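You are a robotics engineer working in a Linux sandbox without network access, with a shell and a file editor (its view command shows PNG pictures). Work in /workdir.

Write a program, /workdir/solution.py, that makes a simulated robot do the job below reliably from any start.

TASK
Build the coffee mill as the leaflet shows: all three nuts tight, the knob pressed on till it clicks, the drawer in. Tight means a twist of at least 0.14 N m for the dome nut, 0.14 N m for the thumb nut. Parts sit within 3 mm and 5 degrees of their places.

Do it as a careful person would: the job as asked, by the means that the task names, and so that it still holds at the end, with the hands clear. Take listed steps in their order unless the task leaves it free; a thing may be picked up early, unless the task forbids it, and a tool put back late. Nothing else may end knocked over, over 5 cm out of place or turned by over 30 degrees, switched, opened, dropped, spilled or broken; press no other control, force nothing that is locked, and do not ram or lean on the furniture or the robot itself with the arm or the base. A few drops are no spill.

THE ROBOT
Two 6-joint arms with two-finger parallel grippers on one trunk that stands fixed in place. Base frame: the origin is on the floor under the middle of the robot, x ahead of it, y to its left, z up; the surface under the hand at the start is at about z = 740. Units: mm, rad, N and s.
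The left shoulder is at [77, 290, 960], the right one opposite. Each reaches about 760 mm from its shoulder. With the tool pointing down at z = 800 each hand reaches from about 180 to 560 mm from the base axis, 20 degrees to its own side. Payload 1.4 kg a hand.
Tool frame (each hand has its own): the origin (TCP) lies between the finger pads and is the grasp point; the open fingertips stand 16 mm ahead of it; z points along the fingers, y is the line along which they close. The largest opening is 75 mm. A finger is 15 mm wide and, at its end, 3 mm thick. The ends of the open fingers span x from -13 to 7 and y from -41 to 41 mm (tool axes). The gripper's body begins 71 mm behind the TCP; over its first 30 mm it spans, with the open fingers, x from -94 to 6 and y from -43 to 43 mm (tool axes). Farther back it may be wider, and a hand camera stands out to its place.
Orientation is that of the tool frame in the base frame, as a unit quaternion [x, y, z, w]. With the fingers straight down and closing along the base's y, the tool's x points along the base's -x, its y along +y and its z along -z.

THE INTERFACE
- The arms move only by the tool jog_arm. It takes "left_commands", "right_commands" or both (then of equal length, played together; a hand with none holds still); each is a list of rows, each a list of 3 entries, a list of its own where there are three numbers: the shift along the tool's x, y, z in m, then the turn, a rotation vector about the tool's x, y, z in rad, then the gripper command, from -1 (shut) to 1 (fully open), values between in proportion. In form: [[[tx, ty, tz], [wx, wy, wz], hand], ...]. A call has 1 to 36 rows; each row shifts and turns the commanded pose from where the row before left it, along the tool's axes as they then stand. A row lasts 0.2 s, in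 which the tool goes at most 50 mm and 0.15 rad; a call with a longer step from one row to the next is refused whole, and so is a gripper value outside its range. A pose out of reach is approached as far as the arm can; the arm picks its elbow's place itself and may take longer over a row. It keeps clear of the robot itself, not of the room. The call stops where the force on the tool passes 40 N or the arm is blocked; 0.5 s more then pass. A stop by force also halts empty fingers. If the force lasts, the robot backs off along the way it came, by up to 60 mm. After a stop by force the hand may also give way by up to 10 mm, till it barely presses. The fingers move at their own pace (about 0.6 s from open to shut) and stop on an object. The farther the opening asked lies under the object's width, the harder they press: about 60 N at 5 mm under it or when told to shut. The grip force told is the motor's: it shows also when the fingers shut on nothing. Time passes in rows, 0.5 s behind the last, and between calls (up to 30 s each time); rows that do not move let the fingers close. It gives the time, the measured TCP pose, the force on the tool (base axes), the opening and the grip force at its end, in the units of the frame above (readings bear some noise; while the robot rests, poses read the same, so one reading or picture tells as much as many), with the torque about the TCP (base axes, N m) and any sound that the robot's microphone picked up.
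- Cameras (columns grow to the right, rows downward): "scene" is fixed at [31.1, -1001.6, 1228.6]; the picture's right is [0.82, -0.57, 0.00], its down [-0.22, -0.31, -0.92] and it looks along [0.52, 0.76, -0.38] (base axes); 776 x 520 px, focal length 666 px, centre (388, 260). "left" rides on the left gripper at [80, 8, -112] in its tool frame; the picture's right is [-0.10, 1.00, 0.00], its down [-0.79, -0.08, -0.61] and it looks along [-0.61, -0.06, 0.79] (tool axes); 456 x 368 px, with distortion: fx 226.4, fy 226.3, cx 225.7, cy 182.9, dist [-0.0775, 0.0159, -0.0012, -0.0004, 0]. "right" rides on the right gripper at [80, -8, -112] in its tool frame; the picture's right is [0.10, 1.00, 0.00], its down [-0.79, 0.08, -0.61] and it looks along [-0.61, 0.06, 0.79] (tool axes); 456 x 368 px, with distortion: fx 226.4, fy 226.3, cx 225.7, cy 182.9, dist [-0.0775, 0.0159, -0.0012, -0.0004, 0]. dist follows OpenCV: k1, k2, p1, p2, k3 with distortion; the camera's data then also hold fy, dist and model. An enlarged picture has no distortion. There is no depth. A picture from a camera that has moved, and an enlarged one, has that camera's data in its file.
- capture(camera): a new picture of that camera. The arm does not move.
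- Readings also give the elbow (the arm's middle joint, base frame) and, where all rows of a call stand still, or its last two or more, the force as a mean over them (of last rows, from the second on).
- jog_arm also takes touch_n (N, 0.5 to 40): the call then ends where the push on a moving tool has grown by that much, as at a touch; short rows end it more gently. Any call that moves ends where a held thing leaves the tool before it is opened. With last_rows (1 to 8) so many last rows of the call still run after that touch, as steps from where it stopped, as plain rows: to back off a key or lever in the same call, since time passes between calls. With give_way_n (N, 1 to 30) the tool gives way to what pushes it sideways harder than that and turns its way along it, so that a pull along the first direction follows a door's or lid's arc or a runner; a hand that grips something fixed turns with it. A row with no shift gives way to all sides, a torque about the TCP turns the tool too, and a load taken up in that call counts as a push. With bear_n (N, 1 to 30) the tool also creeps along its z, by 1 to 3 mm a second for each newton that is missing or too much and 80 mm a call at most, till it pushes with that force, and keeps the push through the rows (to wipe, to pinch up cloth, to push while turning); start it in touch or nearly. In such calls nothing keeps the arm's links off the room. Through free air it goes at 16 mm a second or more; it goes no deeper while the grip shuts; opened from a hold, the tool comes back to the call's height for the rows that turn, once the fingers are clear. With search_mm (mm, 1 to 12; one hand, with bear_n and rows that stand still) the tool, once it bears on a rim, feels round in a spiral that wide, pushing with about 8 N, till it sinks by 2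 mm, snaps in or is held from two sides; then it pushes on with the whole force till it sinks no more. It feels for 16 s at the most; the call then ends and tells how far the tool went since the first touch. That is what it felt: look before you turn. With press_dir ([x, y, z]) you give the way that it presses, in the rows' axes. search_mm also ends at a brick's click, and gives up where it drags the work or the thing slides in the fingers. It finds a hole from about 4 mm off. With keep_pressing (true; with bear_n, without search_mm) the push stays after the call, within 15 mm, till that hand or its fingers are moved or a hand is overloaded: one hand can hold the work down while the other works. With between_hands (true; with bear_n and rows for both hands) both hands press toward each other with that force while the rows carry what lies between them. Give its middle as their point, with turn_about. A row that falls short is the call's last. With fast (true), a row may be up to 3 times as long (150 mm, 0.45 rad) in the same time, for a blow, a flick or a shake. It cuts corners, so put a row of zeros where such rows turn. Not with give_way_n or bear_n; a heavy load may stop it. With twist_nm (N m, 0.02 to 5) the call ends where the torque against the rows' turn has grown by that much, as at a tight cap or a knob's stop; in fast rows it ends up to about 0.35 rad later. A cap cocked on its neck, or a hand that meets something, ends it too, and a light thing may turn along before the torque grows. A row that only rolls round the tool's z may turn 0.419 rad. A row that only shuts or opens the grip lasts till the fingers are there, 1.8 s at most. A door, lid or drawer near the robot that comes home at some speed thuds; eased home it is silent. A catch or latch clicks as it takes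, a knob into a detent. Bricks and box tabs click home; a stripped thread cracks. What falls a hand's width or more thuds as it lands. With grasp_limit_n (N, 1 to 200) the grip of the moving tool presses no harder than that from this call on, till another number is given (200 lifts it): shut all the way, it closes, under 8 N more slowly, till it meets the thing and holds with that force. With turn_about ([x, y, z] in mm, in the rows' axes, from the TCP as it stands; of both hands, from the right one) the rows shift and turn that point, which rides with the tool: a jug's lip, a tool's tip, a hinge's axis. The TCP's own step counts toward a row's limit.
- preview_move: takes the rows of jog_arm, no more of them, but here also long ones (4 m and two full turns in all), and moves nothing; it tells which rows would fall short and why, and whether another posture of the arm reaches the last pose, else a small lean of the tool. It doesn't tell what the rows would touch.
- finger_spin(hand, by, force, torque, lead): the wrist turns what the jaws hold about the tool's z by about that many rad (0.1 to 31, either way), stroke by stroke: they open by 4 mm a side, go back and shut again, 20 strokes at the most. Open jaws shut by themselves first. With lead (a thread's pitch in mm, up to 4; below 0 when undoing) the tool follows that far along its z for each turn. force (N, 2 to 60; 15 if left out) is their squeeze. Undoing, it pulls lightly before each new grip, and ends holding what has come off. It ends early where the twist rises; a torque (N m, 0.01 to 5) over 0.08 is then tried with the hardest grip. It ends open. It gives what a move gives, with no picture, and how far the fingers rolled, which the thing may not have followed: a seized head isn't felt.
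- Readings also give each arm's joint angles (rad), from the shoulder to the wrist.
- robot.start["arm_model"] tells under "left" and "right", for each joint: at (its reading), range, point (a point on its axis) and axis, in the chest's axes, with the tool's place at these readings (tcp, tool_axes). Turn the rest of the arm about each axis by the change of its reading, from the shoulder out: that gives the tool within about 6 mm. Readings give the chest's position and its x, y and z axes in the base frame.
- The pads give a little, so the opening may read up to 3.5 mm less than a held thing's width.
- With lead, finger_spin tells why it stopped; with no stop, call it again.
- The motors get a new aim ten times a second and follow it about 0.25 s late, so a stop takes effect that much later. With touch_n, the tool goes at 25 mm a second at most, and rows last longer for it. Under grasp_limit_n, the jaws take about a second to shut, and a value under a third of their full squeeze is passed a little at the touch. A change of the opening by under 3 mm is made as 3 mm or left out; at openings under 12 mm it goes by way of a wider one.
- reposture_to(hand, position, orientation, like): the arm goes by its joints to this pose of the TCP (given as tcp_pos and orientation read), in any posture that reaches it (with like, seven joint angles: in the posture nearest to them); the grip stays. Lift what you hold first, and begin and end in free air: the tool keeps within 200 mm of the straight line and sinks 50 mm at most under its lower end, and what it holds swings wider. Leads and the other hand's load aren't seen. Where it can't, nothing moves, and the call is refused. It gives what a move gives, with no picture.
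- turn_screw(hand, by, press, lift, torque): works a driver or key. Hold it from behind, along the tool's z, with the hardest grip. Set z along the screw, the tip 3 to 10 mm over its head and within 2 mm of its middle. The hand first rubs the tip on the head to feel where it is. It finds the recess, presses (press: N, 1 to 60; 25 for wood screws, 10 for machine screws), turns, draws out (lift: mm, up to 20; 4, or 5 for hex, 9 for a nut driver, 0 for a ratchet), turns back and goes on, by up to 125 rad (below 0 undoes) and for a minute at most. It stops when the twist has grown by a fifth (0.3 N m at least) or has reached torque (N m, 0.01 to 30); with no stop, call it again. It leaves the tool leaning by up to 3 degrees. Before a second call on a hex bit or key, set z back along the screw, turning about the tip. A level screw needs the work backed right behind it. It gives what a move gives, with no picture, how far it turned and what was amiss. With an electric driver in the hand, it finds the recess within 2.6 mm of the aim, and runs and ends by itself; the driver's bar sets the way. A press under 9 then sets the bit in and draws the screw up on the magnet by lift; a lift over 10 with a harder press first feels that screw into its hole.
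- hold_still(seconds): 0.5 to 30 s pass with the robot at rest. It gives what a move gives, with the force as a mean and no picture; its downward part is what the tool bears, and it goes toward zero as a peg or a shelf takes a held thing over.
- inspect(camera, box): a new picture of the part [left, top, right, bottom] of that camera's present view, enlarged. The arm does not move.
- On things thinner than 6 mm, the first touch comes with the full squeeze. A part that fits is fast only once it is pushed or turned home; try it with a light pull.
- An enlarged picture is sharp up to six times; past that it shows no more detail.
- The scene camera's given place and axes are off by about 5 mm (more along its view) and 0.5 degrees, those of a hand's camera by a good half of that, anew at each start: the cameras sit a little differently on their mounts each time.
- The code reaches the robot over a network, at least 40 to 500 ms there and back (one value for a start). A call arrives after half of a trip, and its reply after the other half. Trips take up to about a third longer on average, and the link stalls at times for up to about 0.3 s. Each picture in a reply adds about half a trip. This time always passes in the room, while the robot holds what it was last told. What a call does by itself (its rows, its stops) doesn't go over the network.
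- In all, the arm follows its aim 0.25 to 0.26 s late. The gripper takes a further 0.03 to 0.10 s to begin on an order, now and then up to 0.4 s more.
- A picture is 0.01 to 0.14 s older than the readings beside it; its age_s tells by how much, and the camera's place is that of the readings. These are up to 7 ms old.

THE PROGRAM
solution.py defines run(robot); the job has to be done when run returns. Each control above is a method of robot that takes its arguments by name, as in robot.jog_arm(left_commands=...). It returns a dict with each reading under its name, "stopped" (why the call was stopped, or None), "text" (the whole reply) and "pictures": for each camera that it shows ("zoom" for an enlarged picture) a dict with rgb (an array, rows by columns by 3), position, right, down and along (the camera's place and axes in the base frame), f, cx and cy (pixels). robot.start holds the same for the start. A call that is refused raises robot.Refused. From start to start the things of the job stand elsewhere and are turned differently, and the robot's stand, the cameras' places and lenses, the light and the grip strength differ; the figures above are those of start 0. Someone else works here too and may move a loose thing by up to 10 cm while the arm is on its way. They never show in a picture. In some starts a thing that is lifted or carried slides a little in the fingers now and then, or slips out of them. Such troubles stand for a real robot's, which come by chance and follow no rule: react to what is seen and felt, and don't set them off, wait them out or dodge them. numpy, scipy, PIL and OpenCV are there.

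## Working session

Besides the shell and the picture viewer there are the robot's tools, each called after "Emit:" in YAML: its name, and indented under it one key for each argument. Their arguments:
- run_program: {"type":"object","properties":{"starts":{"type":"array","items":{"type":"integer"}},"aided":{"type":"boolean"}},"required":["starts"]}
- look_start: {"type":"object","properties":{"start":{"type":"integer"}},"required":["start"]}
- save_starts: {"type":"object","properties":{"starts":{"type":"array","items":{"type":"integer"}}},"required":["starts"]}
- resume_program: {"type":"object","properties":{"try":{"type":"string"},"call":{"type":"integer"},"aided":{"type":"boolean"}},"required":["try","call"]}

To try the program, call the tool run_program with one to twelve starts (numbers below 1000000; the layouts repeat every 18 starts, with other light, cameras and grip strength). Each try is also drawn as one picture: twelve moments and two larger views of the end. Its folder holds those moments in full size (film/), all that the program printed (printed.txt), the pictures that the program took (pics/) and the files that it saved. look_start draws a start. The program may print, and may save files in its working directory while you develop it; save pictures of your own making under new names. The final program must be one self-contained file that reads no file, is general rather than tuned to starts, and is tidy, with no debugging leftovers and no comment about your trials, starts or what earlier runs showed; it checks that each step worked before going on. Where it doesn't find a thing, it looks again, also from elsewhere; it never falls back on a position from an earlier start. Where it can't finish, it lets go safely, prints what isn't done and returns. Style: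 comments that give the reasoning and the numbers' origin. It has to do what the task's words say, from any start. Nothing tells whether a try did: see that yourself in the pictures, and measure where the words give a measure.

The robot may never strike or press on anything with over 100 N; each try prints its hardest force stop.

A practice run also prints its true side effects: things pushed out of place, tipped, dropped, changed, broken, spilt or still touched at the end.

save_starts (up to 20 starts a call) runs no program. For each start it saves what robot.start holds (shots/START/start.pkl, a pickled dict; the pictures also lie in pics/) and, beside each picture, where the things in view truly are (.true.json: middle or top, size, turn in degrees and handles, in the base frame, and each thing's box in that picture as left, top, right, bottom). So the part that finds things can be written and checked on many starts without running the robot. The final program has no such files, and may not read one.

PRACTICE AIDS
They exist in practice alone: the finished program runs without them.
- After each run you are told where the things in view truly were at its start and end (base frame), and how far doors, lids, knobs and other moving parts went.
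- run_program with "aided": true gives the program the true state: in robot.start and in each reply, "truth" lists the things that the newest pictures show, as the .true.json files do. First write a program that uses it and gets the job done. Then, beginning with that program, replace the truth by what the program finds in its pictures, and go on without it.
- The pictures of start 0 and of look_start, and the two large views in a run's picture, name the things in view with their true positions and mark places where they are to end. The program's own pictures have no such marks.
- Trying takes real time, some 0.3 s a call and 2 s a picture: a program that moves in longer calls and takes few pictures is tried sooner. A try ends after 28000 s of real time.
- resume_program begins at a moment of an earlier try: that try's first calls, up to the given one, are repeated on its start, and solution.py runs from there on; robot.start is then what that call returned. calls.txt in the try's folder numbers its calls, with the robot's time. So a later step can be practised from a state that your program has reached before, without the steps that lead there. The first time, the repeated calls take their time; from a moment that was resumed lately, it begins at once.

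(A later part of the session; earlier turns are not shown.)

Emit:
run_program:
  starts: [119,122,113,110,97,98,99,102,107,108,109,118]

```text
start 119: the program ran to its end; ended at 2692 s after 1541 calls; force stops 0; side effects: none; picture: runs/049_start119/film.png
truly, at the start (base frame, mm): mill box middle [581.0, 56.0, 792.0], turned 13.0 degrees; burr spindle middle [760.0, 137.0, 749.0], turned 113.0 degrees; ring burr middle [430.0, 56.0, 756.0], turned -103.0 degrees; mill hopper middle [524.0, 422.0, 771.0], turned 80.0 degrees; hopper lid middle [358.0, 327.0, 748.0], turned 13.0 degrees; spacer sleeve middle [382.0, -131.0, 746.0], turned -79.0 degrees; grind setting ring middle [310.0, 223.0, 744.0], turned -52.0 degrees; mill crank middle [351.0, -244.0, 752.0], turned -96.0 degrees; grounds drawer middle [494.0, -323.0, 760.0], turned -3.0 degrees; thumb nut middle [290.0, -93.0, 746.0], turned 135.0 degrees; thumb nut middle [523.0, 269.0, 746.0], turned -81.0 degrees; dome nut middle [361.0, 112.0, 749.0], turned 3.0 degrees; crank knob middle [505.0, -116.0, 753.0], turned 118.0 degrees
truly, at the end (base frame, mm): mill box middle [367.0, 128.0, 792.0], turned -164.0 degrees; ring burr middle [366.0, 127.0, 824.0], turned -8.0 degrees; mill hopper middle [367.0, 128.0, 860.0], turned 60.0 degrees; hopper lid middle [366.0, 127.0, 881.0], turned -16.0 degrees; spacer sleeve middle [366.0, 127.0, 897.0], turned -99.0 degrees; grind setting ring middle [366.0, 127.0, 907.0], turned -136.0 degrees; mill crank middle [324.0, 115.0, 922.0], turned -163.0 degrees; grounds drawer middle [359.0, 153.0, 772.0], turned -164.0 degrees; thumb nut middle [404.0, 194.0, 842.0], turned -70.0 degrees; thumb nut middle [330.0, 61.0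, 842.0], turned 148.0 degrees; dome nut middle [365.0, 127.0, 928.0], turned -96.0 degrees; crank knob middle [283.0, 103.0, 937.0], turned 89.0 degrees
302 s: done with the box.
489 s: done with the spindle.
548 s: done with the ring burr.
629 s: done with the hopper.
The thumb nut takes a twist of 0.37 N m.
870 s: done with the first thumb nut.
The thumb nut takes a twist of 0.38 N m.
1141 s: done with the second thumb nut.
1208 s: done with the lid.
1276 s: done with the sleeve.
1348 s: done with the setting ring.
1427 s: done with the crank.
The dome nut takes a twist of 0.40 N m.
1753 s: done with the dome nut.
1935 s: done with the knob.
2088 s: done with the drawer.
2116 s: trouble with the closing of the drawer: the drawer is not shut.
2232 s: trouble with the closing of the drawer: the drawer is not shut.
2343 s: trouble with the closing of the drawer: the drawer is not shut.
2458 s: trouble with the closing of the drawer: the drawer is not shut.
2574 s: trouble with the closing of the drawer: the drawer is not shut.
2684 s: done with the closing of the drawer.
The mill is built.

start 122: the program ran to its end; ended at 2733 s after 1537 calls; force stops 0; side effects: none; picture: runs/049_start122/film.png
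truly, at the start (base frame, mm): mill box middle [669.0, 71.0, 792.0], turned -83.0 degrees; burr spindle middle [488.0, 178.0, 749.0], turned 119.0 degrees; ring burr middle [464.0, 37.0, 756.0], turned 33.0 degrees; mill hopper middle [764.0, 335.0, 771.0], turned -33.0 degrees; hopper lid middle [387.0, 351.0, 748.0], turned -26.0 degrees; spacer sleeve middle [421.0, 262.0, 746.0], turned -163.0 degrees; grind setting ring middle [479.0, 309.0, 744.0], turned -85.0 degrees; mill crank middle [622.0, -372.0, 752.0], turned 96.0 degrees; grounds drawer middle [596.0, -187.0, 760.0], turned -91.0 degrees; thumb nut middle [390.0, 200.0, 746.0], turned -144.0 degrees; thumb nut middle [458.0, -112.0, 746.0], turned 169.0 degrees; dome nut middle [368.0, 255.0, 749.0], turned 99.0 degrees; crank knob middle [482.0, -422.0, 753.0], turned 96.0 degrees
truly, at the end (base frame, mm): mill box middle [401.0, 180.0, 792.0], turned -155.0 degrees; ring burr middle [400.0, 180.0, 824.0], turned 175.0 degrees; mill hopper middle [400.0, 179.0, 860.0], turned -110.0 degrees; hopper lid middle [401.0, 180.0, 881.0], turned -162.0 degrees; grounds drawer middle [390.0, 204.0, 772.0], turned -155.0 degrees; thumb nut middle [427.0, 252.0, 842.0], turned -19.0 degrees; crank knob middle [322.0, 143.0, 937.0], turned 74.0 degrees
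353 s: done with the box.
468 s: done with the spindle.
548 s: done with the ring burr.
562 s: trouble with the hopper: a pose is out of the left arm's reach.
780 s: done with the hopper.
The thumb nut takes a twist of 0.39 N m.
1072 s: done with the first thumb nut.
The thumb nut takes a twist of 0.39 N m.
1344 s: done with the second thumb nut.
1422 s: done with the lid.
1493 s: done with the sleeve.
1569 s: done with the setting ring.
1728 s: done with the crank.
The dome nut takes a twist of 0.39 N m.
2028 s: done with the dome nut.
2231 s: done with the knob.
2511 s: trouble with the drawer: the drawer does not go in.
2694 s: done with the drawer.
2724 s: done with the closing of the drawer.
The mill is built.

start 113: the program ran to its end; ended at 2747 s after 1351 calls; force stops 0; side effects: none; picture: runs/049_start113/film.png
truly, at the start (base frame, mm): mill box middle [617.0, -1.0, 792.0], turned -180.0 degrees; burr spindle middle [655.0, 116.0, 755.0], turned -49.0 degrees; ring burr middle [436.0, 88.0, 756.0], turned 151.0 degrees; mill hopper middle [547.0, 241.0, 771.0], turned -164.0 degrees; hopper lid middle [364.0, 291.0, 748.0], turned 32.0 degrees; spacer sleeve middle [402.0, 191.0, 746.0], turned -78.0 degrees; grind setting ring middle [395.0, -36.0, 744.0], turned -136.0 degrees; mill crank middle [329.0, -162.0, 752.0], turned 162.0 degrees; grounds drawer middle [563.0, -231.0, 760.0], turned 131.0 degrees; thumb nut middle [423.0, -150.0, 746.0], turned 77.0 degrees; thumb nut middle [328.0, -399.0, 746.0], turned 31.0 degrees; dome nut middle [306.0, -284.0, 749.0], turned 173.0 degrees; crank knob middle [434.0, -481.0, 753.0], turned -120.0 degrees
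truly, at the end (base frame, mm): mill box middle [379.0, 128.0, 792.0], turned -164.0 degrees; ring burr middle [379.0, 128.0, 824.0], turned 166.0 degrees; mill hopper middle [379.0, 128.0, 860.0], turned -120.0 degrees; hopper lid middle [379.0, 128.0, 881.0], turned 94.0 degrees; grind setting ring middle [378.0, 127.0, 907.0], turned -103.0 degrees; mill crank middle [337.0, 116.0, 922.0], turned -164.0 degrees; grounds drawer middle [372.0, 153.0, 772.0], turned -164.0 degrees; thumb nut middle [341.0, 62.0, 842.0], turned 24.0 degrees; dome nut middle [377.0, 128.0, 928.0], turned 128.0 degrees; crank knob middle [296.0, 104.0, 937.0], turned 63.0 degrees
224 s: trouble with the box: the ring burr is not where it should be.
503 s: done with the box.
644 s: done with the spindle.
756 s: done with the ring burr.
885 s: done with the hopper.
The thumb nut takes a twist of 0.37 N m.
1207 s: done with the first thumb nut.
The thumb nut takes a twist of 0.38 N m.
1555 s: done with the second thumb nut.
1645 s: done with the lid.
1731 s: done with the sleeve.
1807 s: done with the setting ring.
1947 s: done with the crank.
The dome nut takes a twist of 0.43 N m.
2346 s: done with the dome nut.
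2558 s: done with the knob.
2706 s: done with the drawer.
2737 s: done with the closing of the drawer.
The mill is built.

start 110: the program ran to its end; ended at 2495 s after 1380 calls; force stops 0; side effects: none; picture: runs/049_start110/film.png
truly, at the start (base frame, mm): mill box middle [601.0, 15.0, 792.0], turned 105.0 degrees; burr spindle middle [350.0, 292.0, 749.0], turned -92.0 degrees; ring burr middle [380.0, -67.0, 756.0], turned -103.0 degrees; mill hopper middle [741.0, 306.0, 771.0], turned 90.0 degrees; hopper lid middle [354.0, 407.0, 748.0], turned -41.0 degrees; spacer sleeve middle [363.0, 238.0, 746.0], turned -30.0 degrees; grind setting ring middle [475.0, 153.0, 744.0], turned -32.0 degrees; mill crank middle [414.0, -347.0, 752.0], turned -112.0 degrees; grounds drawer middle [530.0, -181.0, 760.0], turned -160.0 degrees; thumb nut middle [551.0, 297.0, 746.0], turned -124.0 degrees; thumb nut middle [444.0, -62.0, 746.0], turned -41.0 degrees; dome nut middle [409.0, 188.0, 749.0], turned 125.0 degrees; crank knob middle [405.0, 85.0, 753.0], turned 123.0 degrees
truly, at the end (base frame, mm): mill box middle [378.0, 151.0, 792.0], turned -161.0 degrees; ring burr middle [378.0, 151.0, 824.0], turned -72.0 degrees; mill hopper middle [379.0, 151.0, 860.0], turned 64.0 degrees; hopper lid middle [379.0, 152.0, 881.0], turned -7.0 degrees; grind setting ring middle [378.0, 150.0, 907.0], turned -140.0 degrees; mill crank middle [337.0, 137.0, 922.0], turned -161.0 degrees; grounds drawer middle [369.0, 175.0, 772.0], turned -161.0 degrees; thumb nut middle [412.0, 219.0, 842.0], turned 66.0 degrees; thumb nut middle [344.0, 82.0, 842.0], turned -109.0 degrees; dome nut middle [377.0, 150.0, 928.0], turned 40.0 degrees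; crank knob middle [297.0, 123.0, 938.0], turned 149.0 degrees
133 s: trouble with the box: the sleeve has slipped out of the fingers.
492 s: done with the box.
605 s: done with the spindle.
675 s: done with the ring burr.
771 s: done with the hopper.
The thumb nut takes a twist of 0.37 N m.
1033 s: done with the first thumb nut.
The thumb nut takes a twist of 0.37 N m.
1306 s: done with the second thumb nut.
1374 s: done with the lid.
1387 s: trouble with the sleeve: the sleeve is not where it should be.
1557 s: done with the sleeve.
1628 s: done with the setting ring.
1756 s: done with the crank.
The dome nut takes a twist of 0.38 N m.
2082 s: done with the dome nut.
2201 s: done with the knob.
2233 s: trouble with the drawer: the drawer has slipped out of the fingers.
2459 s: done with the drawer.
2486 s: done with the closing of the drawer.
The mill is built.

start 97: the program ran to its end; ended at 2958 s after 1620 calls; force stops 0; side effects: none; picture: runs/049_start97/film.png
truly, at the start (base frame, mm): mill box middle [542.0, 114.0, 792.0], turned -156.0 degrees; burr spindle middle [321.0, 416.0, 749.0], turned 124.0 degrees; ring burr middle [317.0, 269.0, 756.0], turned 11.0 degrees; mill hopper middle [566.0, 450.0, 771.0], turned 81.0 degrees; hopper lid middle [363.0, 526.0, 748.0], turned 166.0 degrees; spacer sleeve middle [488.0, 302.0, 746.0], turned 36.0 degrees; grind setting ring middle [374.0, -39.0, 744.0], turned 65.0 degrees; mill crank middle [412.0, -155.0, 752.0], turned 141.0 degrees; grounds drawer middle [569.0, -87.0, 760.0], turned -93.0 degrees; thumb nut middle [382.0, 119.0, 746.0], turned 59.0 degrees; thumb nut middle [337.0, 132.0, 746.0], turned 69.0 degrees; dome nut middle [302.0, -209.0, 749.0], turned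 65.0 degrees; crank knob middle [389.0, -268.0, 753.0], turned 171.0 degrees
truly, at the end (base frame, mm): mill box middle [367.0, 128.0, 792.0], turned -166.0 degrees; ring burr middle [368.0, 128.0, 824.0], turned 65.0 degrees; mill hopper middle [367.0, 127.0, 860.0], turned 59.0 degrees; hopper lid middle [367.0, 128.0, 881.0], turned 61.0 degrees; grounds drawer middle [362.0, 153.0, 772.0], turned -166.0 degrees; thumb nut middle [406.0, 193.0, 842.0], turned -143.0 degrees
216 s: done with the box.
354 s: done with the spindle.
430 s: done with the ring burr.
534 s: done with the hopper.
The thumb nut takes a twist of 0.37 N m.
810 s: done with the first thumb nut.
The thumb nut takes a twist of 0.37 N m.
1068 s: done with the second thumb nut.
1143 s: done with the lid.
1211 s: done with the sleeve.
1287 s: done with the setting ring.
1419 s: done with the crank.
1495 s: trouble with the dome nut: the dome nut has slipped out of the fingers.
The dome nut takes a twist of 0.41 N m.
1976 s: done with the dome nut.
2160 s: trouble with the knob: the knob does not sit right.
2166 s: trouble with the knob: a pose is out of the left arm's reach.
2283 s: trouble with the knob: the knob is not where it should be.
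2597 s: done with the knob.
2682 s: trouble with the drawer: the drawer has slipped out of the fingers.
2920 s: done with the drawer.
2948 s: done with the closing of the drawer.
The mill is built.

start 98: the program ran to its end; ended at 2416 s after 1285 calls; force stops 0; side effects: none; picture: runs/049_start98/film.png
truly, at the start (base frame, mm): mill box middle [523.0, -102.0, 792.0], turned -94.0 degrees; burr spindle middle [677.0, 122.0, 749.0], turned -51.0 degrees; ring burr middle [318.0, -104.0, 756.0], turned 34.0 degrees; mill hopper middle [630.0, 299.0, 771.0], turned -81.0 degrees; hopper lid middle [506.0, 116.0, 748.0], turned -93.0 degrees; spacer sleeve middle [317.0, 21.0, 746.0], turned 52.0 degrees; grind setting ring middle [626.0, 24.0, 744.0], turned 127.0 degrees; mill crank middle [316.0, -266.0, 752.0], turned 75.0 degrees; grounds drawer middle [511.0, -454.0, 760.0], turned -61.0 degrees; thumb nut middle [424.0, 10.0, 746.0], turned -73.0 degrees; thumb nut middle [384.0, 120.0, 746.0], turned -173.0 degrees; dome nut middle [373.0, -227.0, 749.0], turned -163.0 degrees; crank knob middle [451.0, -263.0, 753.0], turned -8.0 degrees
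truly, at the end (base frame, mm): mill box middle [373.0, 131.0, 792.0], turned -164.0 degrees; ring burr middle [372.0, 131.0, 824.0], turned 79.0 degrees; mill hopper middle [373.0, 131.0, 860.0], turned -119.0 degrees; hopper lid middle [372.0, 131.0, 881.0], turned 117.0 degrees; grind setting ring middle [373.0, 130.0, 907.0], turned 78.0 degrees; mill crank middle [331.0, 119.0, 922.0], turned -165.0 degrees; grounds drawer middle [366.0, 156.0, 772.0], turned -164.0 degrees; thumb nut middle [336.0, 64.0, 842.0], turned 114.0 degrees; thumb nut middle [410.0, 198.0, 842.0], turned -44.0 degrees; dome nut middle [372.0, 130.0, 928.0], turned 171.0 degrees; crank knob middle [290.0, 108.0, 937.0], turned 66.0 degrees
320 s: done with the box.
443 s: done with the spindle.
516 s: done with the ring burr.
612 s: done with the hopper.
The thumb nut takes a twist of 0.40 N m.
885 s: done with the first thumb nut.
The thumb nut takes a twist of 0.38 N m.
1154 s: done with the second thumb nut.
1236 s: done with the lid.
1321 s: done with the sleeve.
1400 s: done with the setting ring.
1564 s: done with the crank.
1619 s: trouble with the dome nut: the dome nut is not where it should be.
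The dome nut takes a twist of 0.39 N m.
2056 s: done with the dome nut.
2232 s: done with the knob.
2376 s: done with the drawer.
2406 s: done with the closing of the drawer.
The mill is built.

start 99: the program ran to its end; ended at 2027 s after 1250 calls; force stops 0; side effects: none; picture: runs/049_start99/film.png
truly, at the start (base frame, mm): mill box middle [644.0, 21.0, 792.0], turned 60.0 degrees; burr spindle middle [745.0, 171.0, 749.0], turned 121.0 degrees; ring burr middle [629.0, 277.0, 756.0], turned -1.0 degrees; mill hopper middle [686.0, 459.0, 771.0], turned 18.0 degrees; hopper lid middle [407.0, 436.0, 748.0], turned -27.0 degrees; spacer sleeve middle [517.0, 371.0, 746.0], turned -56.0 degrees; grind setting ring middle [453.0, 20.0, 744.0], turned 29.0 degrees; mill crank middle [383.0, -221.0, 752.0], turned 130.0 degrees; grounds drawer middle [569.0, -205.0, 760.0], turned 28.0 degrees; thumb nut middle [539.0, 160.0, 746.0], turned -68.0 degrees; thumb nut middle [536.0, 275.0, 746.0], turned 48.0 degrees; dome nut middle [370.0, -24.0, 749.0], turned -156.0 degrees; crank knob middle [408.0, -351.0, 753.0], turned 46.0 degrees
truly, at the end (base frame, mm): mill box middle [414.0, 171.0, 792.0], turned -155.0 degrees; ring burr middle [415.0, 170.0, 824.0], turned -5.0 degrees; mill hopper middle [414.0, 171.0, 860.0], turned -110.0 degrees; hopper lid middle [414.0, 170.0, 881.0], turned -165.0 degrees; grind setting ring middle [414.0, 170.0, 907.0], turned -123.0 degrees; mill crank middle [374.0, 153.0, 922.0], turned -156.0 degrees; grounds drawer middle [403.0, 194.0, 772.0], turned -155.0 degrees; thumb nut middle [389.0, 99.0, 842.0], turned 39.0 degrees; dome nut middle [413.0, 170.0, 928.0], turned 135.0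 degrees; crank knob middle [335.0, 136.0, 937.0], turned 93.0 degrees
249 s: done with the box.
380 s: done with the spindle.
447 s: done with the ring burr.
537 s: done with the hopper.
The thumb nut takes a twist of 0.40 N m.
769 s: done with the first thumb nut.
The thumb nut takes a twist of 0.38 N m.
1012 s: done with the second thumb nut.
1078 s: done with the lid.
1141 s: done with the sleeve.
1217 s: done with the setting ring.
1296 s: done with the crank.
The dome nut takes a twist of 0.48 N m.
1613 s: done with the dome nut.
1767 s: done with the knob.
1807 s: trouble with the drawer: the drawer has slipped out of the fingers.
1990 s: done with the drawer.
2019 s: done with the closing of the drawer.
The mill is built.

start 102: the program ran to its end; ended at 2388 s after 1318 calls; force stops 0; side effects: none; picture: runs/049_start102/film.png
truly, at the start (base frame, mm): mill box middle [552.0, -41.0, 792.0], turned 14.0 degrees; burr spindle middle [314.0, 52.0, 749.0], turned -89.0 degrees; ring burr middle [383.0, 237.0, 756.0], turned 90.0 degrees; mill hopper middle [548.0, 456.0, 771.0], turned -99.0 degrees; hopper lid middle [344.0, 369.0, 748.0], turned 48.0 degrees; spacer sleeve middle [290.0, 153.0, 746.0], turned -62.0 degrees; grind setting ring middle [516.0, 135.0, 744.0], turned -162.0 degrees; mill crank middle [230.0, -144.0, 752.0], turned -69.0 degrees; grounds drawer middle [443.0, -254.0, 760.0], turned 79.0 degrees; thumb nut middle [401.0, 125.0, 746.0], turned 65.0 degrees; thumb nut middle [481.0, 260.0, 746.0], turned 37.0 degrees; dome nut middle [319.0, -311.0, 749.0], turned -150.0 degrees; crank knob middle [293.0, -7.0, 753.0], turned -63.0 degrees
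truly, at the end (base frame, mm): mill box middle [375.0, 132.0, 792.0], turned -165.0 degrees; ring burr middle [375.0, 132.0, 824.0], turned -82.0 degrees; mill hopper middle [376.0, 132.0, 860.0], turned -120.0 degrees; hopper lid middle [375.0, 132.0, 881.0], turned -70.0 degrees; grind setting ring middle [375.0, 131.0, 907.0], turned 79.0 degrees; mill crank middle [333.0, 122.0, 922.0], turned -167.0 degrees; grounds drawer middle [368.0, 157.0, 772.0], turned -165.0 degrees; thumb nut middle [413.0, 198.0, 842.0], turned 179.0 degrees; thumb nut middle [337.0, 66.0, 842.0], turned -159.0 degrees; dome nut middle [375.0, 131.0, 928.0], turned -99.0 degrees; crank knob middle [292.0, 112.0, 938.0], turned 106.0 degrees
356 s: done with the box.
438 s: done with the spindle.
522 s: done with the ring burr.
620 s: done with the hopper.
The thumb nut takes a twist of 0.39 N m.
879 s: done with the first thumb nut.
The thumb nut takes a twist of 0.38 N m.
1137 s: done with the second thumb nut.
1224 s: done with the lid.
1292 s: done with the sleeve.
1367 s: done with the setting ring.
1426 s: trouble with the crank: the crank has slipped out of the fingers.
1632 s: done with the crank.
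The dome nut takes a twist of 0.39 N m.
1997 s: done with the dome nut.
2142 s: done with the knob.
2194 s: trouble with the drawer: the drawer has slipped out of the fingers.
2351 s: done with the drawer.
2379 s: done with the closing of the drawer.
The mill is built.

start 107: the program ran to its end; ended at 2839 s after 1342 calls; force stops 0; side effects: none; picture: runs/049_start107/film.png
truly, at the start (base frame, mm): mill box middle [527.0, 75.0, 792.0], turned -86.0 degrees; burr spindle middle [412.0, 286.0, 749.0], turned 142.0 degrees; ring burr middle [353.0, -77.0, 756.0], turned 83.0 degrees; mill hopper middle [579.0, 451.0, 771.0], turned 147.0 degrees; hopper lid middle [393.0, 457.0, 748.0], turned -2.0 degrees; spacer sleeve middle [683.0, 302.0, 746.0], turned -149.0 degrees; grind setting ring middle [699.0, 118.0, 744.0], turned -44.0 degrees; mill crank middle [373.0, 125.0, 752.0], turned -141.0 degrees; grounds drawer middle [523.0, -197.0, 760.0], turned -98.0 degrees; thumb nut middle [498.0, 234.0, 746.0], turned 88.0 degrees; thumb nut middle [612.0, 202.0, 746.0], turned 149.0 degrees; dome nut middle [319.0, -6.0, 749.0], turned -94.0 degrees; crank knob middle [346.0, -250.0, 753.0], turned 171.0 degrees
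truly, at the end (base frame, mm): mill box middle [372.0, 134.0, 792.0], turned -163.0 degrees; ring burr middle [373.0, 134.0, 824.0], turned -93.0 degrees; mill hopper middle [373.0, 133.0, 860.0], turned 62.0 degrees; hopper lid middle [372.0, 134.0, 881.0], turned -119.0 degrees; spacer sleeve middle [372.0, 133.0, 897.0], turned 164.0 degrees; grind setting ring middle [372.0, 133.0, 907.0], turned -101.0 degrees; mill crank middle [331.0, 121.0, 922.0], turned -164.0 degrees; grounds drawer middle [364.0, 158.0, 772.0], turned -163.0 degrees; thumb nut middle [336.0, 66.0, 842.0], turned 3.0 degrees; thumb nut middle [408.0, 201.0, 842.0], turned -102.0 degrees; dome nut middle [372.0, 133.0, 928.0], turned -141.0 degrees; crank knob middle [290.0, 109.0, 938.0], turned 130.0 degrees
278 s: done with the box.
417 s: done with the spindle.
455 s: trouble with the ring burr: the ring burr has slipped out of the fingers.
697 s: done with the ring burr.
823 s: done with the hopper.
The thumb nut takes a twist of 0.39 N m.
1115 s: done with the first thumb nut.
The thumb nut takes a twist of 0.38 N m.
1467 s: done with the second thumb nut.
1556 s: done with the lid.
1660 s: done with the sleeve.
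1746 s: done with the setting ring.
1851 s: done with the crank.
The dome nut takes a twist of 0.42 N m.
2216 s: done with the dome nut.
2470 s: done with the knob.
2545 s: trouble with the drawer: the drawer is not where it should be.
2795 s: done with the drawer.
2827 s: done with the closing of the drawer.
The mill is built.

start 108: the program ran to its end; ended at 2427 s after 1391 calls; force stops 0; side effects: none; picture: runs/049_start108/film.png
truly, at the start (base frame, mm): mill box middle [538.0, -79.0, 792.0], turned 91.0 degrees; burr spindle middle [494.0, 228.0, 749.0], turned 84.0 degrees; ring burr middle [378.0, -178.0, 756.0], turned -130.0 degrees; mill hopper middle [742.0, 231.0, 771.0], turned -108.0 degrees; hopper lid middle [589.0, 326.0, 748.0], turned -144.0 degrees; spacer sleeve middle [373.0, -48.0, 746.0], turned 115.0 degrees; grind setting ring middle [360.0, 52.0, 744.0], turned -106.0 degrees; mill crank middle [493.0, -565.0, 752.0], turned -64.0 degrees; grounds drawer middle [481.0, -337.0, 760.0], turned -61.0 degrees; thumb nut middle [490.0, 122.0, 746.0], turned 54.0 degrees; thumb nut middle [660.0, -145.0, 746.0], turned -100.0 degrees; dome nut middle [629.0, -285.0, 749.0], turned -88.0 degrees; crank knob middle [323.0, -331.0, 753.0], turned -163.0 degrees
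truly, at the end (base frame, mm): mill box middle [394.0, 133.0, 792.0], turned -161.0 degrees; ring burr middle [394.0, 133.0, 824.0], turned -99.0 degrees; mill hopper middle [395.0, 133.0, 860.0], turned -116.0 degrees; hopper lid middle [395.0, 133.0, 881.0], turned -170.0 degrees; spacer sleeve middle [394.0, 133.0, 897.0], turned -155.0 degrees; grind setting ring middle [394.0, 132.0, 907.0], turned -46.0 degrees; mill crank middle [353.0, 119.0, 922.0], turned -161.0 degrees; grounds drawer middle [387.0, 158.0, 772.0], turned -161.0 degrees; thumb nut middle [361.0, 64.0, 842.0], turned -66.0 degrees; thumb nut middle [428.0, 202.0, 842.0], turned 23.0 degrees; dome nut middle [393.0, 132.0, 928.0], turned -94.0 degrees; crank knob middle [313.0, 105.0, 937.0], turned 96.0 degrees
291 s: done with the box.
400 s: done with the spindle.
468 s: done with the ring burr.
575 s: done with the hopper.
The thumb nut takes a twist of 0.38 N m.
836 s: done with the first thumb nut.
The thumb nut takes a twist of 0.37 N m.
1137 s: done with the second thumb nut.
1202 s: done with the lid.
1278 s: done with the sleeve.
1346 s: done with the setting ring.
1506 s: done with the crank.
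The dome nut takes a twist of 0.37 N m.
1843 s: done with the dome nut.
2036 s: done with the knob.
2156 s: done with the drawer.
2183 s: trouble with the closing of the drawer: the drawer is not shut.
2300 s: trouble with the closing of the drawer: the drawer is not shut.
2419 s: done with the closing of the drawer.
The mill is built.

start 109: the program ran to its end; ended at 2058 s after 1195 calls; force stops 0; side effects: none; picture: runs/049_start109/film.png
truly, at the start (base frame, mm): mill box middle [564.0, 16.0, 792.0], turned 126.0 degrees; burr spindle middle [387.0, 232.0, 757.0], turned 174.0 degrees; ring burr middle [680.0, 296.0, 756.0], turned -148.0 degrees; mill hopper middle [507.0, 298.0, 771.0], turned 94.0 degrees; hopper lid middle [396.0, 307.0, 748.0], turned 93.0 degrees; spacer sleeve middle [337.0, 85.0, 746.0], turned -79.0 degrees; grind setting ring middle [404.0, 112.0, 744.0], turned -22.0 degrees; mill crank middle [377.0, -13.0, 752.0], turned -73.0 degrees; grounds drawer middle [580.0, -285.0, 760.0], turned 115.0 degrees; thumb nut middle [400.0, -155.0, 746.0], turned -82.0 degrees; thumb nut middle [298.0, -99.0, 746.0], turned -35.0 degrees; dome nut middle [323.0, 257.0, 749.0], turned 168.0 degrees; crank knob middle [418.0, -302.0, 753.0], turned -140.0 degrees
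truly, at the end (base frame, mm): mill box middle [371.0, 136.0, 792.0], turned -164.0 degrees; ring burr middle [372.0, 135.0, 824.0], turned 156.0 degrees; mill hopper middle [371.0, 135.0, 860.0], turned 61.0 degrees; hopper lid middle [371.0, 136.0, 881.0], turned 65.0 degrees; grind setting ring middle [370.0, 135.0, 907.0], turned -126.0 degrees; mill crank middle [329.0, 123.0, 922.0], turned -164.0 degrees; grounds drawer middle [362.0, 160.0, 772.0], turned -164.0 degrees; thumb nut middle [334.0, 69.0, 842.0], turned -143.0 degrees; thumb nut middle [407.0, 203.0, 842.0], turned 77.0 degrees; dome nut middle [370.0, 135.0, 928.0], turned 39.0 degrees; crank knob middle [288.0, 111.0, 937.0], turned 78.0 degrees
309 s: done with the box.
402 s: done with the spindle.
478 s: done with the ring burr.
561 s: done with the hopper.
The thumb nut takes a twist of 0.39 N m.
836 s: done with the first thumb nut.
The thumb nut takes a twist of 0.37 N m.
1099 s: done with the second thumb nut.
1169 s: done with the lid.
1238 s: done with the sleeve.
1309 s: done with the setting ring.
1395 s: done with the crank.
The dome nut takes a twist of 0.41 N m.
1702 s: done with the dome nut.
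1885 s: done with the knob.
2021 s: done with the drawer.
2050 s: done with the closing of the drawer.
The mill is built.

start 118: the program ran to its end; ended at 2407 s after 1276 calls; force stops 0; side effects: none; picture: runs/049_start118/film.png
truly, at the start (base frame, mm): mill box middle [579.0, -114.0, 792.0], turned -174.0 degrees; burr spindle middle [516.0, 275.0, 749.0], turned -142.0 degrees; ring burr middle [363.0, 195.0, 756.0], turned 38.0 degrees; mill hopper middle [689.0, 303.0, 771.0], turned 132.0 degrees; hopper lid middle [480.0, 90.0, 748.0], turned -8.0 degrees; spacer sleeve middle [376.0, -207.0, 746.0], turned 8.0 degrees; grind setting ring middle [451.0, -124.0, 744.0], turned -109.0 degrees; mill crank middle [453.0, -441.0, 752.0], turned -114.0 degrees; grounds drawer middle [514.0, -289.0, 760.0], turned -94.0 degrees; thumb nut middle [374.0, 0.0, 746.0], turned 28.0 degrees; thumb nut middle [353.0, -414.0, 746.0], turned 137.0 degrees; dome nut middle [337.0, -272.0, 749.0], turned -149.0 degrees; crank knob middle [642.0, -372.0, 753.0], turned 11.0 degrees
truly, at the end (base frame, mm): mill box middle [407.0, 136.0, 792.0], turned -161.0 degrees; ring burr middle [406.0, 136.0, 824.0], turned -33.0 degrees; mill hopper middle [407.0, 136.0, 860.0], turned 63.0 degrees; hopper lid middle [407.0, 135.0, 881.0], turned -168.0 degrees; grind setting ring middle [406.0, 135.0, 907.0], turned -84.0 degrees; mill crank middle [366.0, 120.0, 922.0], turned -160.0 degrees; grounds drawer middle [398.0, 160.0, 772.0], turned -161.0 degrees; thumb nut middle [373.0, 68.0, 842.0], turned -171.0 degrees; dome nut middle [406.0, 135.0, 928.0], turned 177.0 degrees; crank knob middle [326.0, 106.0, 937.0], turned 85.0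 degrees
361 s: done with the box.
447 s: done with the spindle.
527 s: done with the ring burr.
635 s: done with the hopper.
The thumb nut takes a twist of 0.39 N m.
973 s: done with the first thumb nut.
The thumb nut takes a twist of 0.38 N m.
1252 s: done with the second thumb nut.
1337 s: done with the lid.
1421 s: done with the sleeve.
1502 s: done with the setting ring.
1647 s: done with the crank.
The dome nut takes a twist of 0.41 N m.
2012 s: done with the dome nut.
2218 s: done with the knob.
2365 s: done with the drawer.
2397 s: done with the closing of the drawer.
The mill is built.
```

```bash
cd /workdir; ls runs/049_start97/film | tail -5; for s in 97 122; do ls runs/049_start$s/pics | grep png | sort -n | tail -8 | tr '\n' ' '; echo; done; cat dev/mont.py
```

```text
07_1249s.png
08_1549s.png
09_1913s.png
10_2485s.png
11_2958s.png
1673_right.png 1674_zoom.png 1675_zoom.png 1678_left.png 1684_left.png 1685_zoom.png 1686_left.png 1687_zoom.png 
1587_right.png 1588_zoom.png 1589_zoom.png 1592_left.png 1599_left.png 1600_zoom.png 1601_left.png 1602_zoom.png 
import sys
from PIL import Image, ImageDraw
def montage(files,out,cols=4,size=400,label=True):
    ims=[Image.open(f).convert('RGB') if isinstance(f,str) else Image.fromarray(f) for f in files]
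    ims=[im.resize((int(im.width*size/max(im.size)),int(im.height*size/max(im.size))),Image.LANCZOS) for im in ims]
    w=max(i.width for i in ims); h=max(i.height for i in ims)
    rows=(len(ims)+cols-1)//cols
    M=Image.new('RGB',(w*cols,h*rows))
    for k,im in enumerate(ims):
        if label and isinstance(files[k],str): ImageDraw.Draw(im).text((3,3),files[k].split('/')[-1][:-4],fill=(255,255,0))
        M.paste(im,((k%cols)*w,(k//cols)*h))
    M.save(out)
if __name__=='__main__':
    montage(sys.argv[4:],sys.argv[1],int(sys.argv[2]),int(sys.argv[3]))
```

View /workdir/runs/049_start97/film.png

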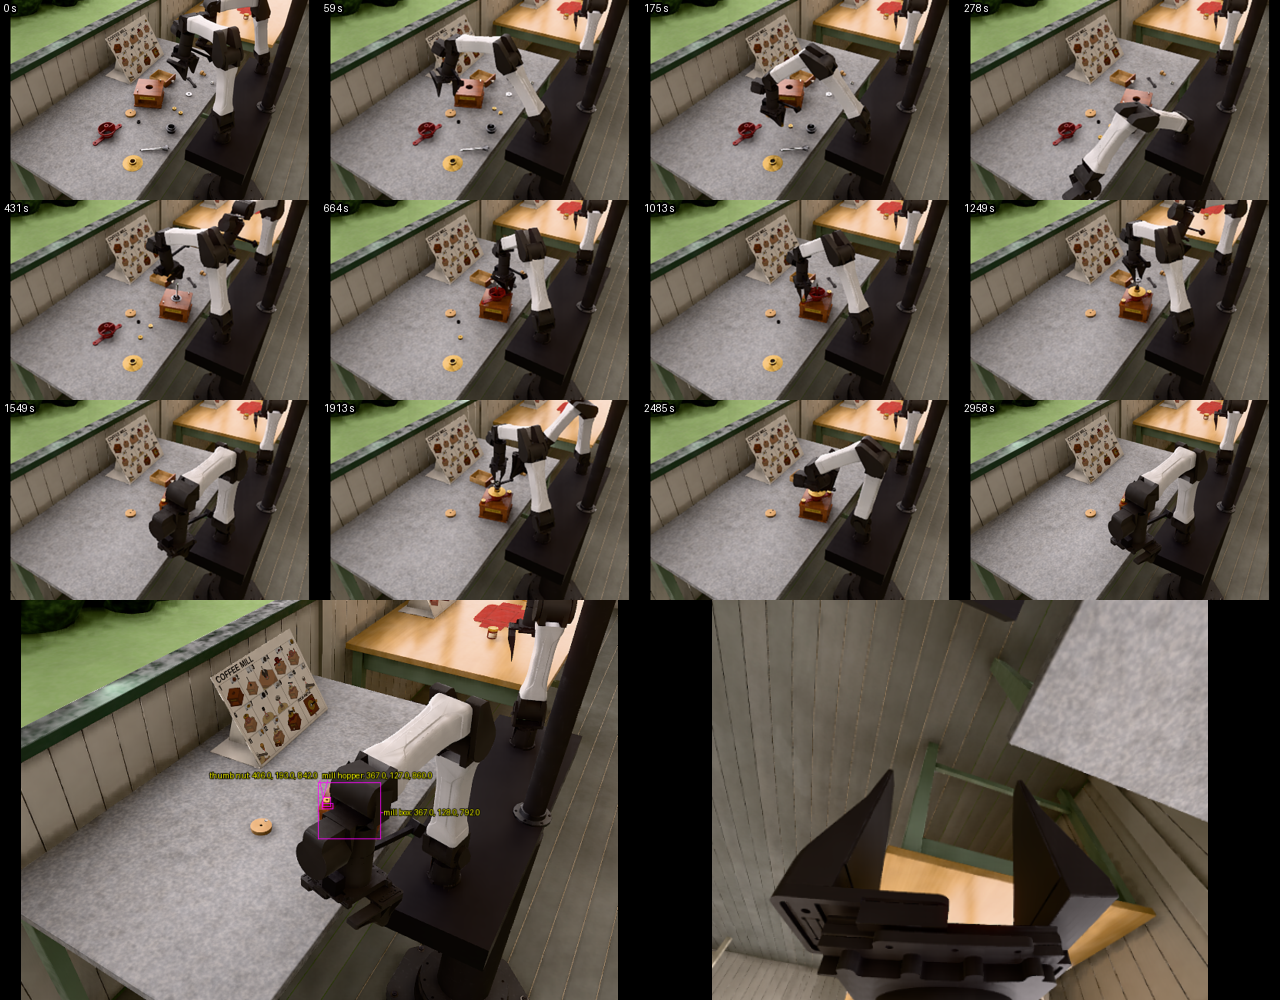

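```bash
cd /workdir; python dev/mont.py v/a.png 3 440 runs/049_start97/pics/{1673_right,1684_left,1685_zoom}.png runs/049_start122/pics/{1587_right,1599_left,1600_zoom}.png; for s in 119 108; do ls runs/049_start$s/pics | grep png | sort -n | tail -4 | tr '\n' ' '; echo; done; awk '$2>2085 && $2<2120' runs/049_start119/calls.txt | tr '\n' ';'
```

```text
1602_left.png 1603_zoom.png 1604_left.png 1605_zoom.png 
1450_left.png 1451_zoom.png 1452_left.png 1453_zoom.png 
1219 2086.1 s jog_arm;1220 2088.2 s jog_arm;1221 2088.3 s capture;1222 2088.7 s capture;1223 2089.0 s inspect;1224 2089.2 s inspect;1225 2095.3 s jog_arm;1226 2100.2 s jog_arm;1227 2100.4 s capture;1228 2101.7 s jog_arm;1229 2102.8 s jog_arm;1230 2103.9 s jog_arm;1231 2106.9 s jog_arm;1232 2109.8 s jog_arm;1233 2111.9 s jog_arm;1234 2116.1 s jog_arm;1235 2116.3 s capture;1236 2116.6 s inspect;1237 2116.9 s capture;1238 2117.2 s inspect;1239 2118.8 s jog_arm;
```

View /workdir/v/a.png

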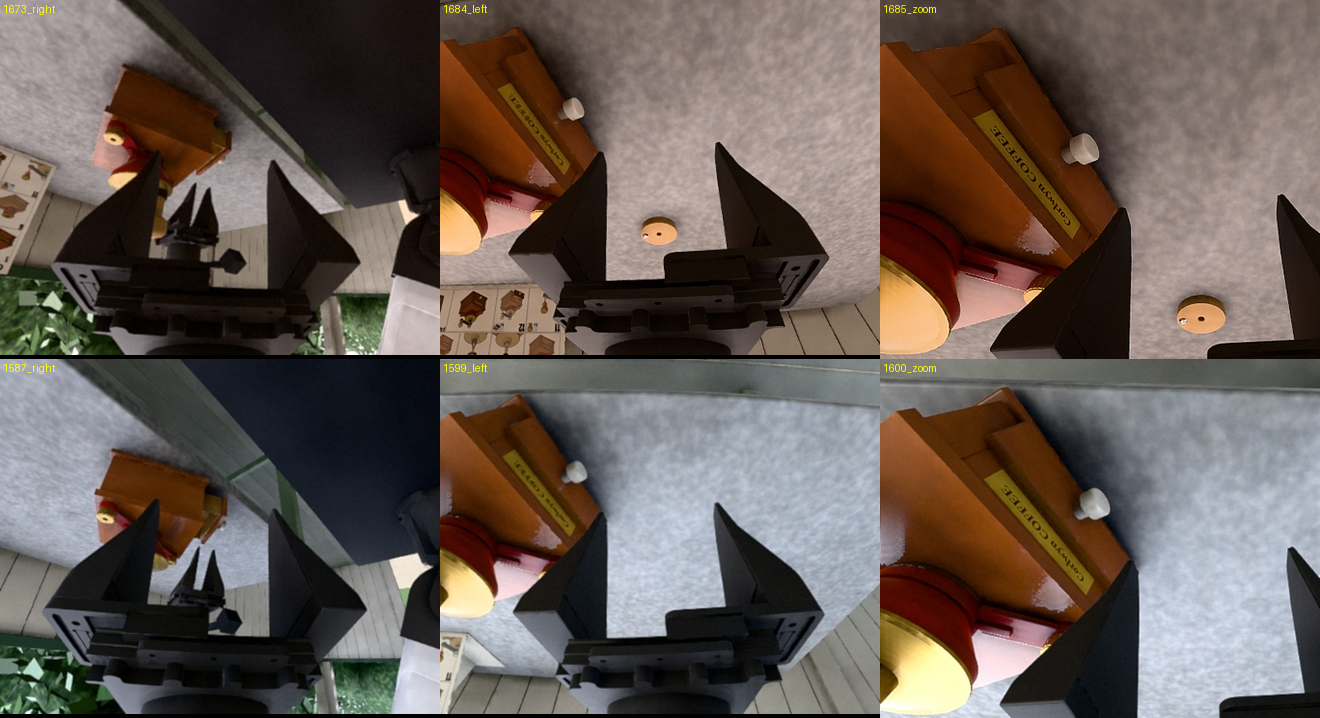

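```bash
cd /workdir; cat > dev/picat.py <<'EOF'
"""picat.py RUN t0 t1: the pictures taken between two times"""
import sys,glob,os
run=sys.argv[1]; calls=[l.split() for l in open(run+'/calls.txt')]
pics=[f for f in sorted(glob.glob(run+'/pics/*.png'),key=lambda f:int(os.path.basename(f).split('_')[0])) if not os.path.basename(f).startswith('000')]
takes=[c for c in calls if c[3] in('capture','inspect')]
assert len(takes)==len(pics),(len(takes),len(pics))
print(' '.join(f for c,f in zip(takes,pics) if float(sys.argv[2])<=float(c[1])<=float(sys.argv[3])))
EOF
a=$(python dev/picat.py runs/049_start97 2595 2600 | tr ' ' '\n' | tail -2); b=$(python dev/picat.py runs/049_start122 2229 2234 | tr ' ' '\n' | tail -2); c=$(python dev/picat.py runs/049_start119 2117 2118); d=$(python dev/picat.py runs/049_start119 2683 2686| tr ' ' '\n' | tail -1); echo $a $b $c $d; python dev/mont.py v/a.png 3 440 $a $c $b $d
```

```text
runs/049_start97/pics/1476_zoom.png runs/049_start97/pics/1477_left.png runs/049_start122/pics/1283_left.png runs/049_start122/pics/1284_right.png runs/049_start119/pics/1300_zoom.png runs/049_start119/pics/1605_zoom.png
```

View /workdir/v/a.png

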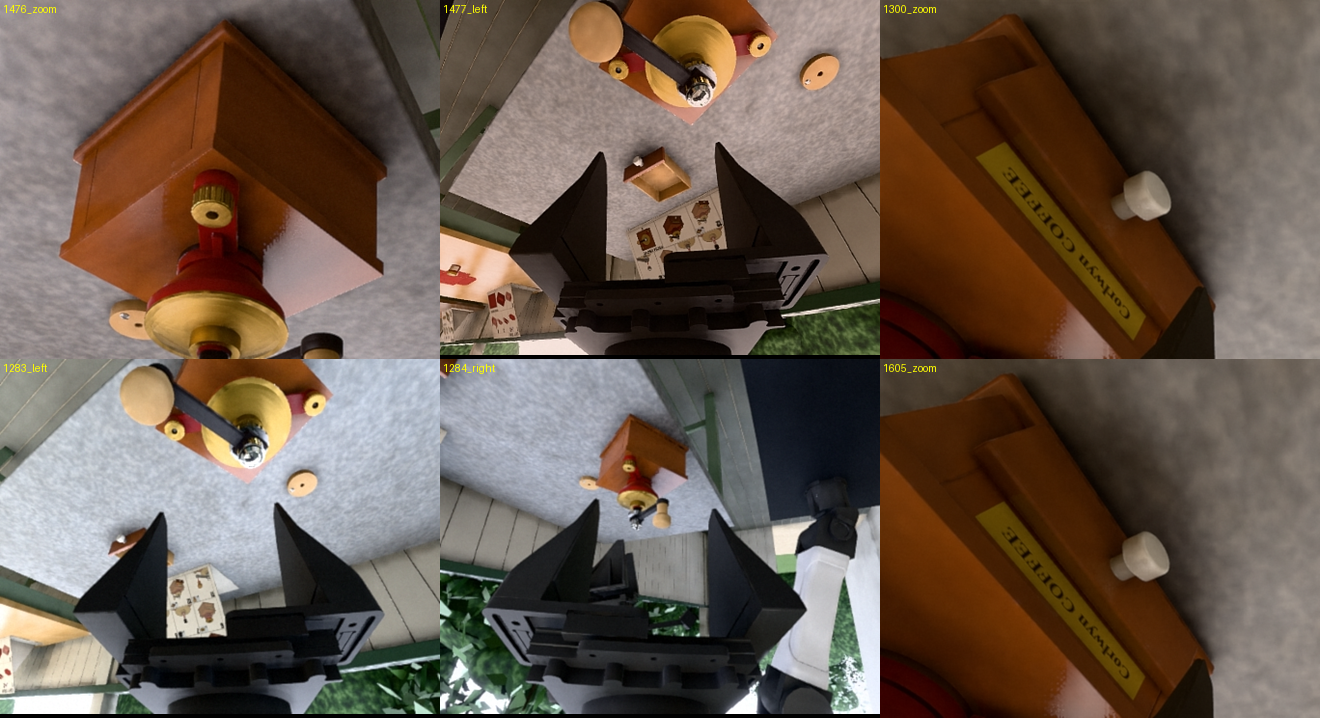

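```bash
cd /workdir; awk '$2>2095 && $2<2172 {printf "%s:%s:%s ", $1,$2,substr($4,1,3)}' runs/049_start97/calls.txt; echo; f=$(python dev/picat.py runs/049_start97 2100 2167 | tr ' ' '\n' | grep zoom | tail -10); g=$(python dev/picat.py runs/049_start97 2270 2284 | tr ' ' '\n' | tail -2); echo $f $g; python dev/mont.py v/a.png 4 330 $f $g
```

```text
1126:2095.3:jog 1127:2096.8:jog 1128:2098.0:jog 1129:2099.2:jog 1130:2100.3:jog 1131:2101.6:jog 1132:2102.8:jog 1133:2104.0:jog 1134:2105.2:jog 1135:2106.5:jog 1136:2107.7:jog 1137:2108.8:jog 1138:2109.8:jog 1139:2110.8:jog 1140:2111.8:jog 1141:2112.0:cap 1142:2112.6:cap 1143:2113.2:ins 1144:2113.6:ins 1145:2115.4:jog 1146:2116.6:jog 1147:2117.9:jog 1148:2119.1:jog 1149:2120.3:jog 1150:2121.5:jog 1151:2122.7:jog 1152:2123.9:jog 1153:2125.1:jog 1154:2126.6:jog 1155:2127.7:jog 1156:2129.0:jog 1157:2130.2:jog 1158:2131.4:jog 1159:2132.6:jog 1160:2133.8:jog 1161:2135.0:jog 1162:2136.2:jog 1163:2137.4:jog 1164:2138.6:jog 1165:2139.8:jog 1166:2141.0:jog 1167:2142.2:jog 1168:2143.4:jog 1169:2144.6:jog 1170:2145.8:jog 1171:2147.1:jog 1172:2148.3:jog 1173:2150.1:jog 1174:2151.2:jog 1175:2152.2:jog 1176:2152.5:cap 1177:2153.1:cap 1178:2153.7:ins 1179:2154.1:ins 1180:2155.6:jog 1181:2156.8:jog 1182:2158.3:jog 1183:2160.5:jog 1184:2160.8:cap 1185:2161.4:cap 1186:2162.0:ins 1187:2162.4:ins 1188:2164.4:jog 1189:2166.0:jog 1190:2167.6:jog 1191:2169.2:jog 
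runs/049_start97/pics/1206_zoom.png runs/049_start97/pics/1207_zoom.png runs/049_start97/pics/1242_zoom.png runs/049_start97/pics/1243_zoom.png runs/049_start97/pics/1250_zoom.png runs/049_start97/pics/1251_zoom.png runs/049_start97/pics/1305_left.png runs/049_start97/pics/1306_right.png
```

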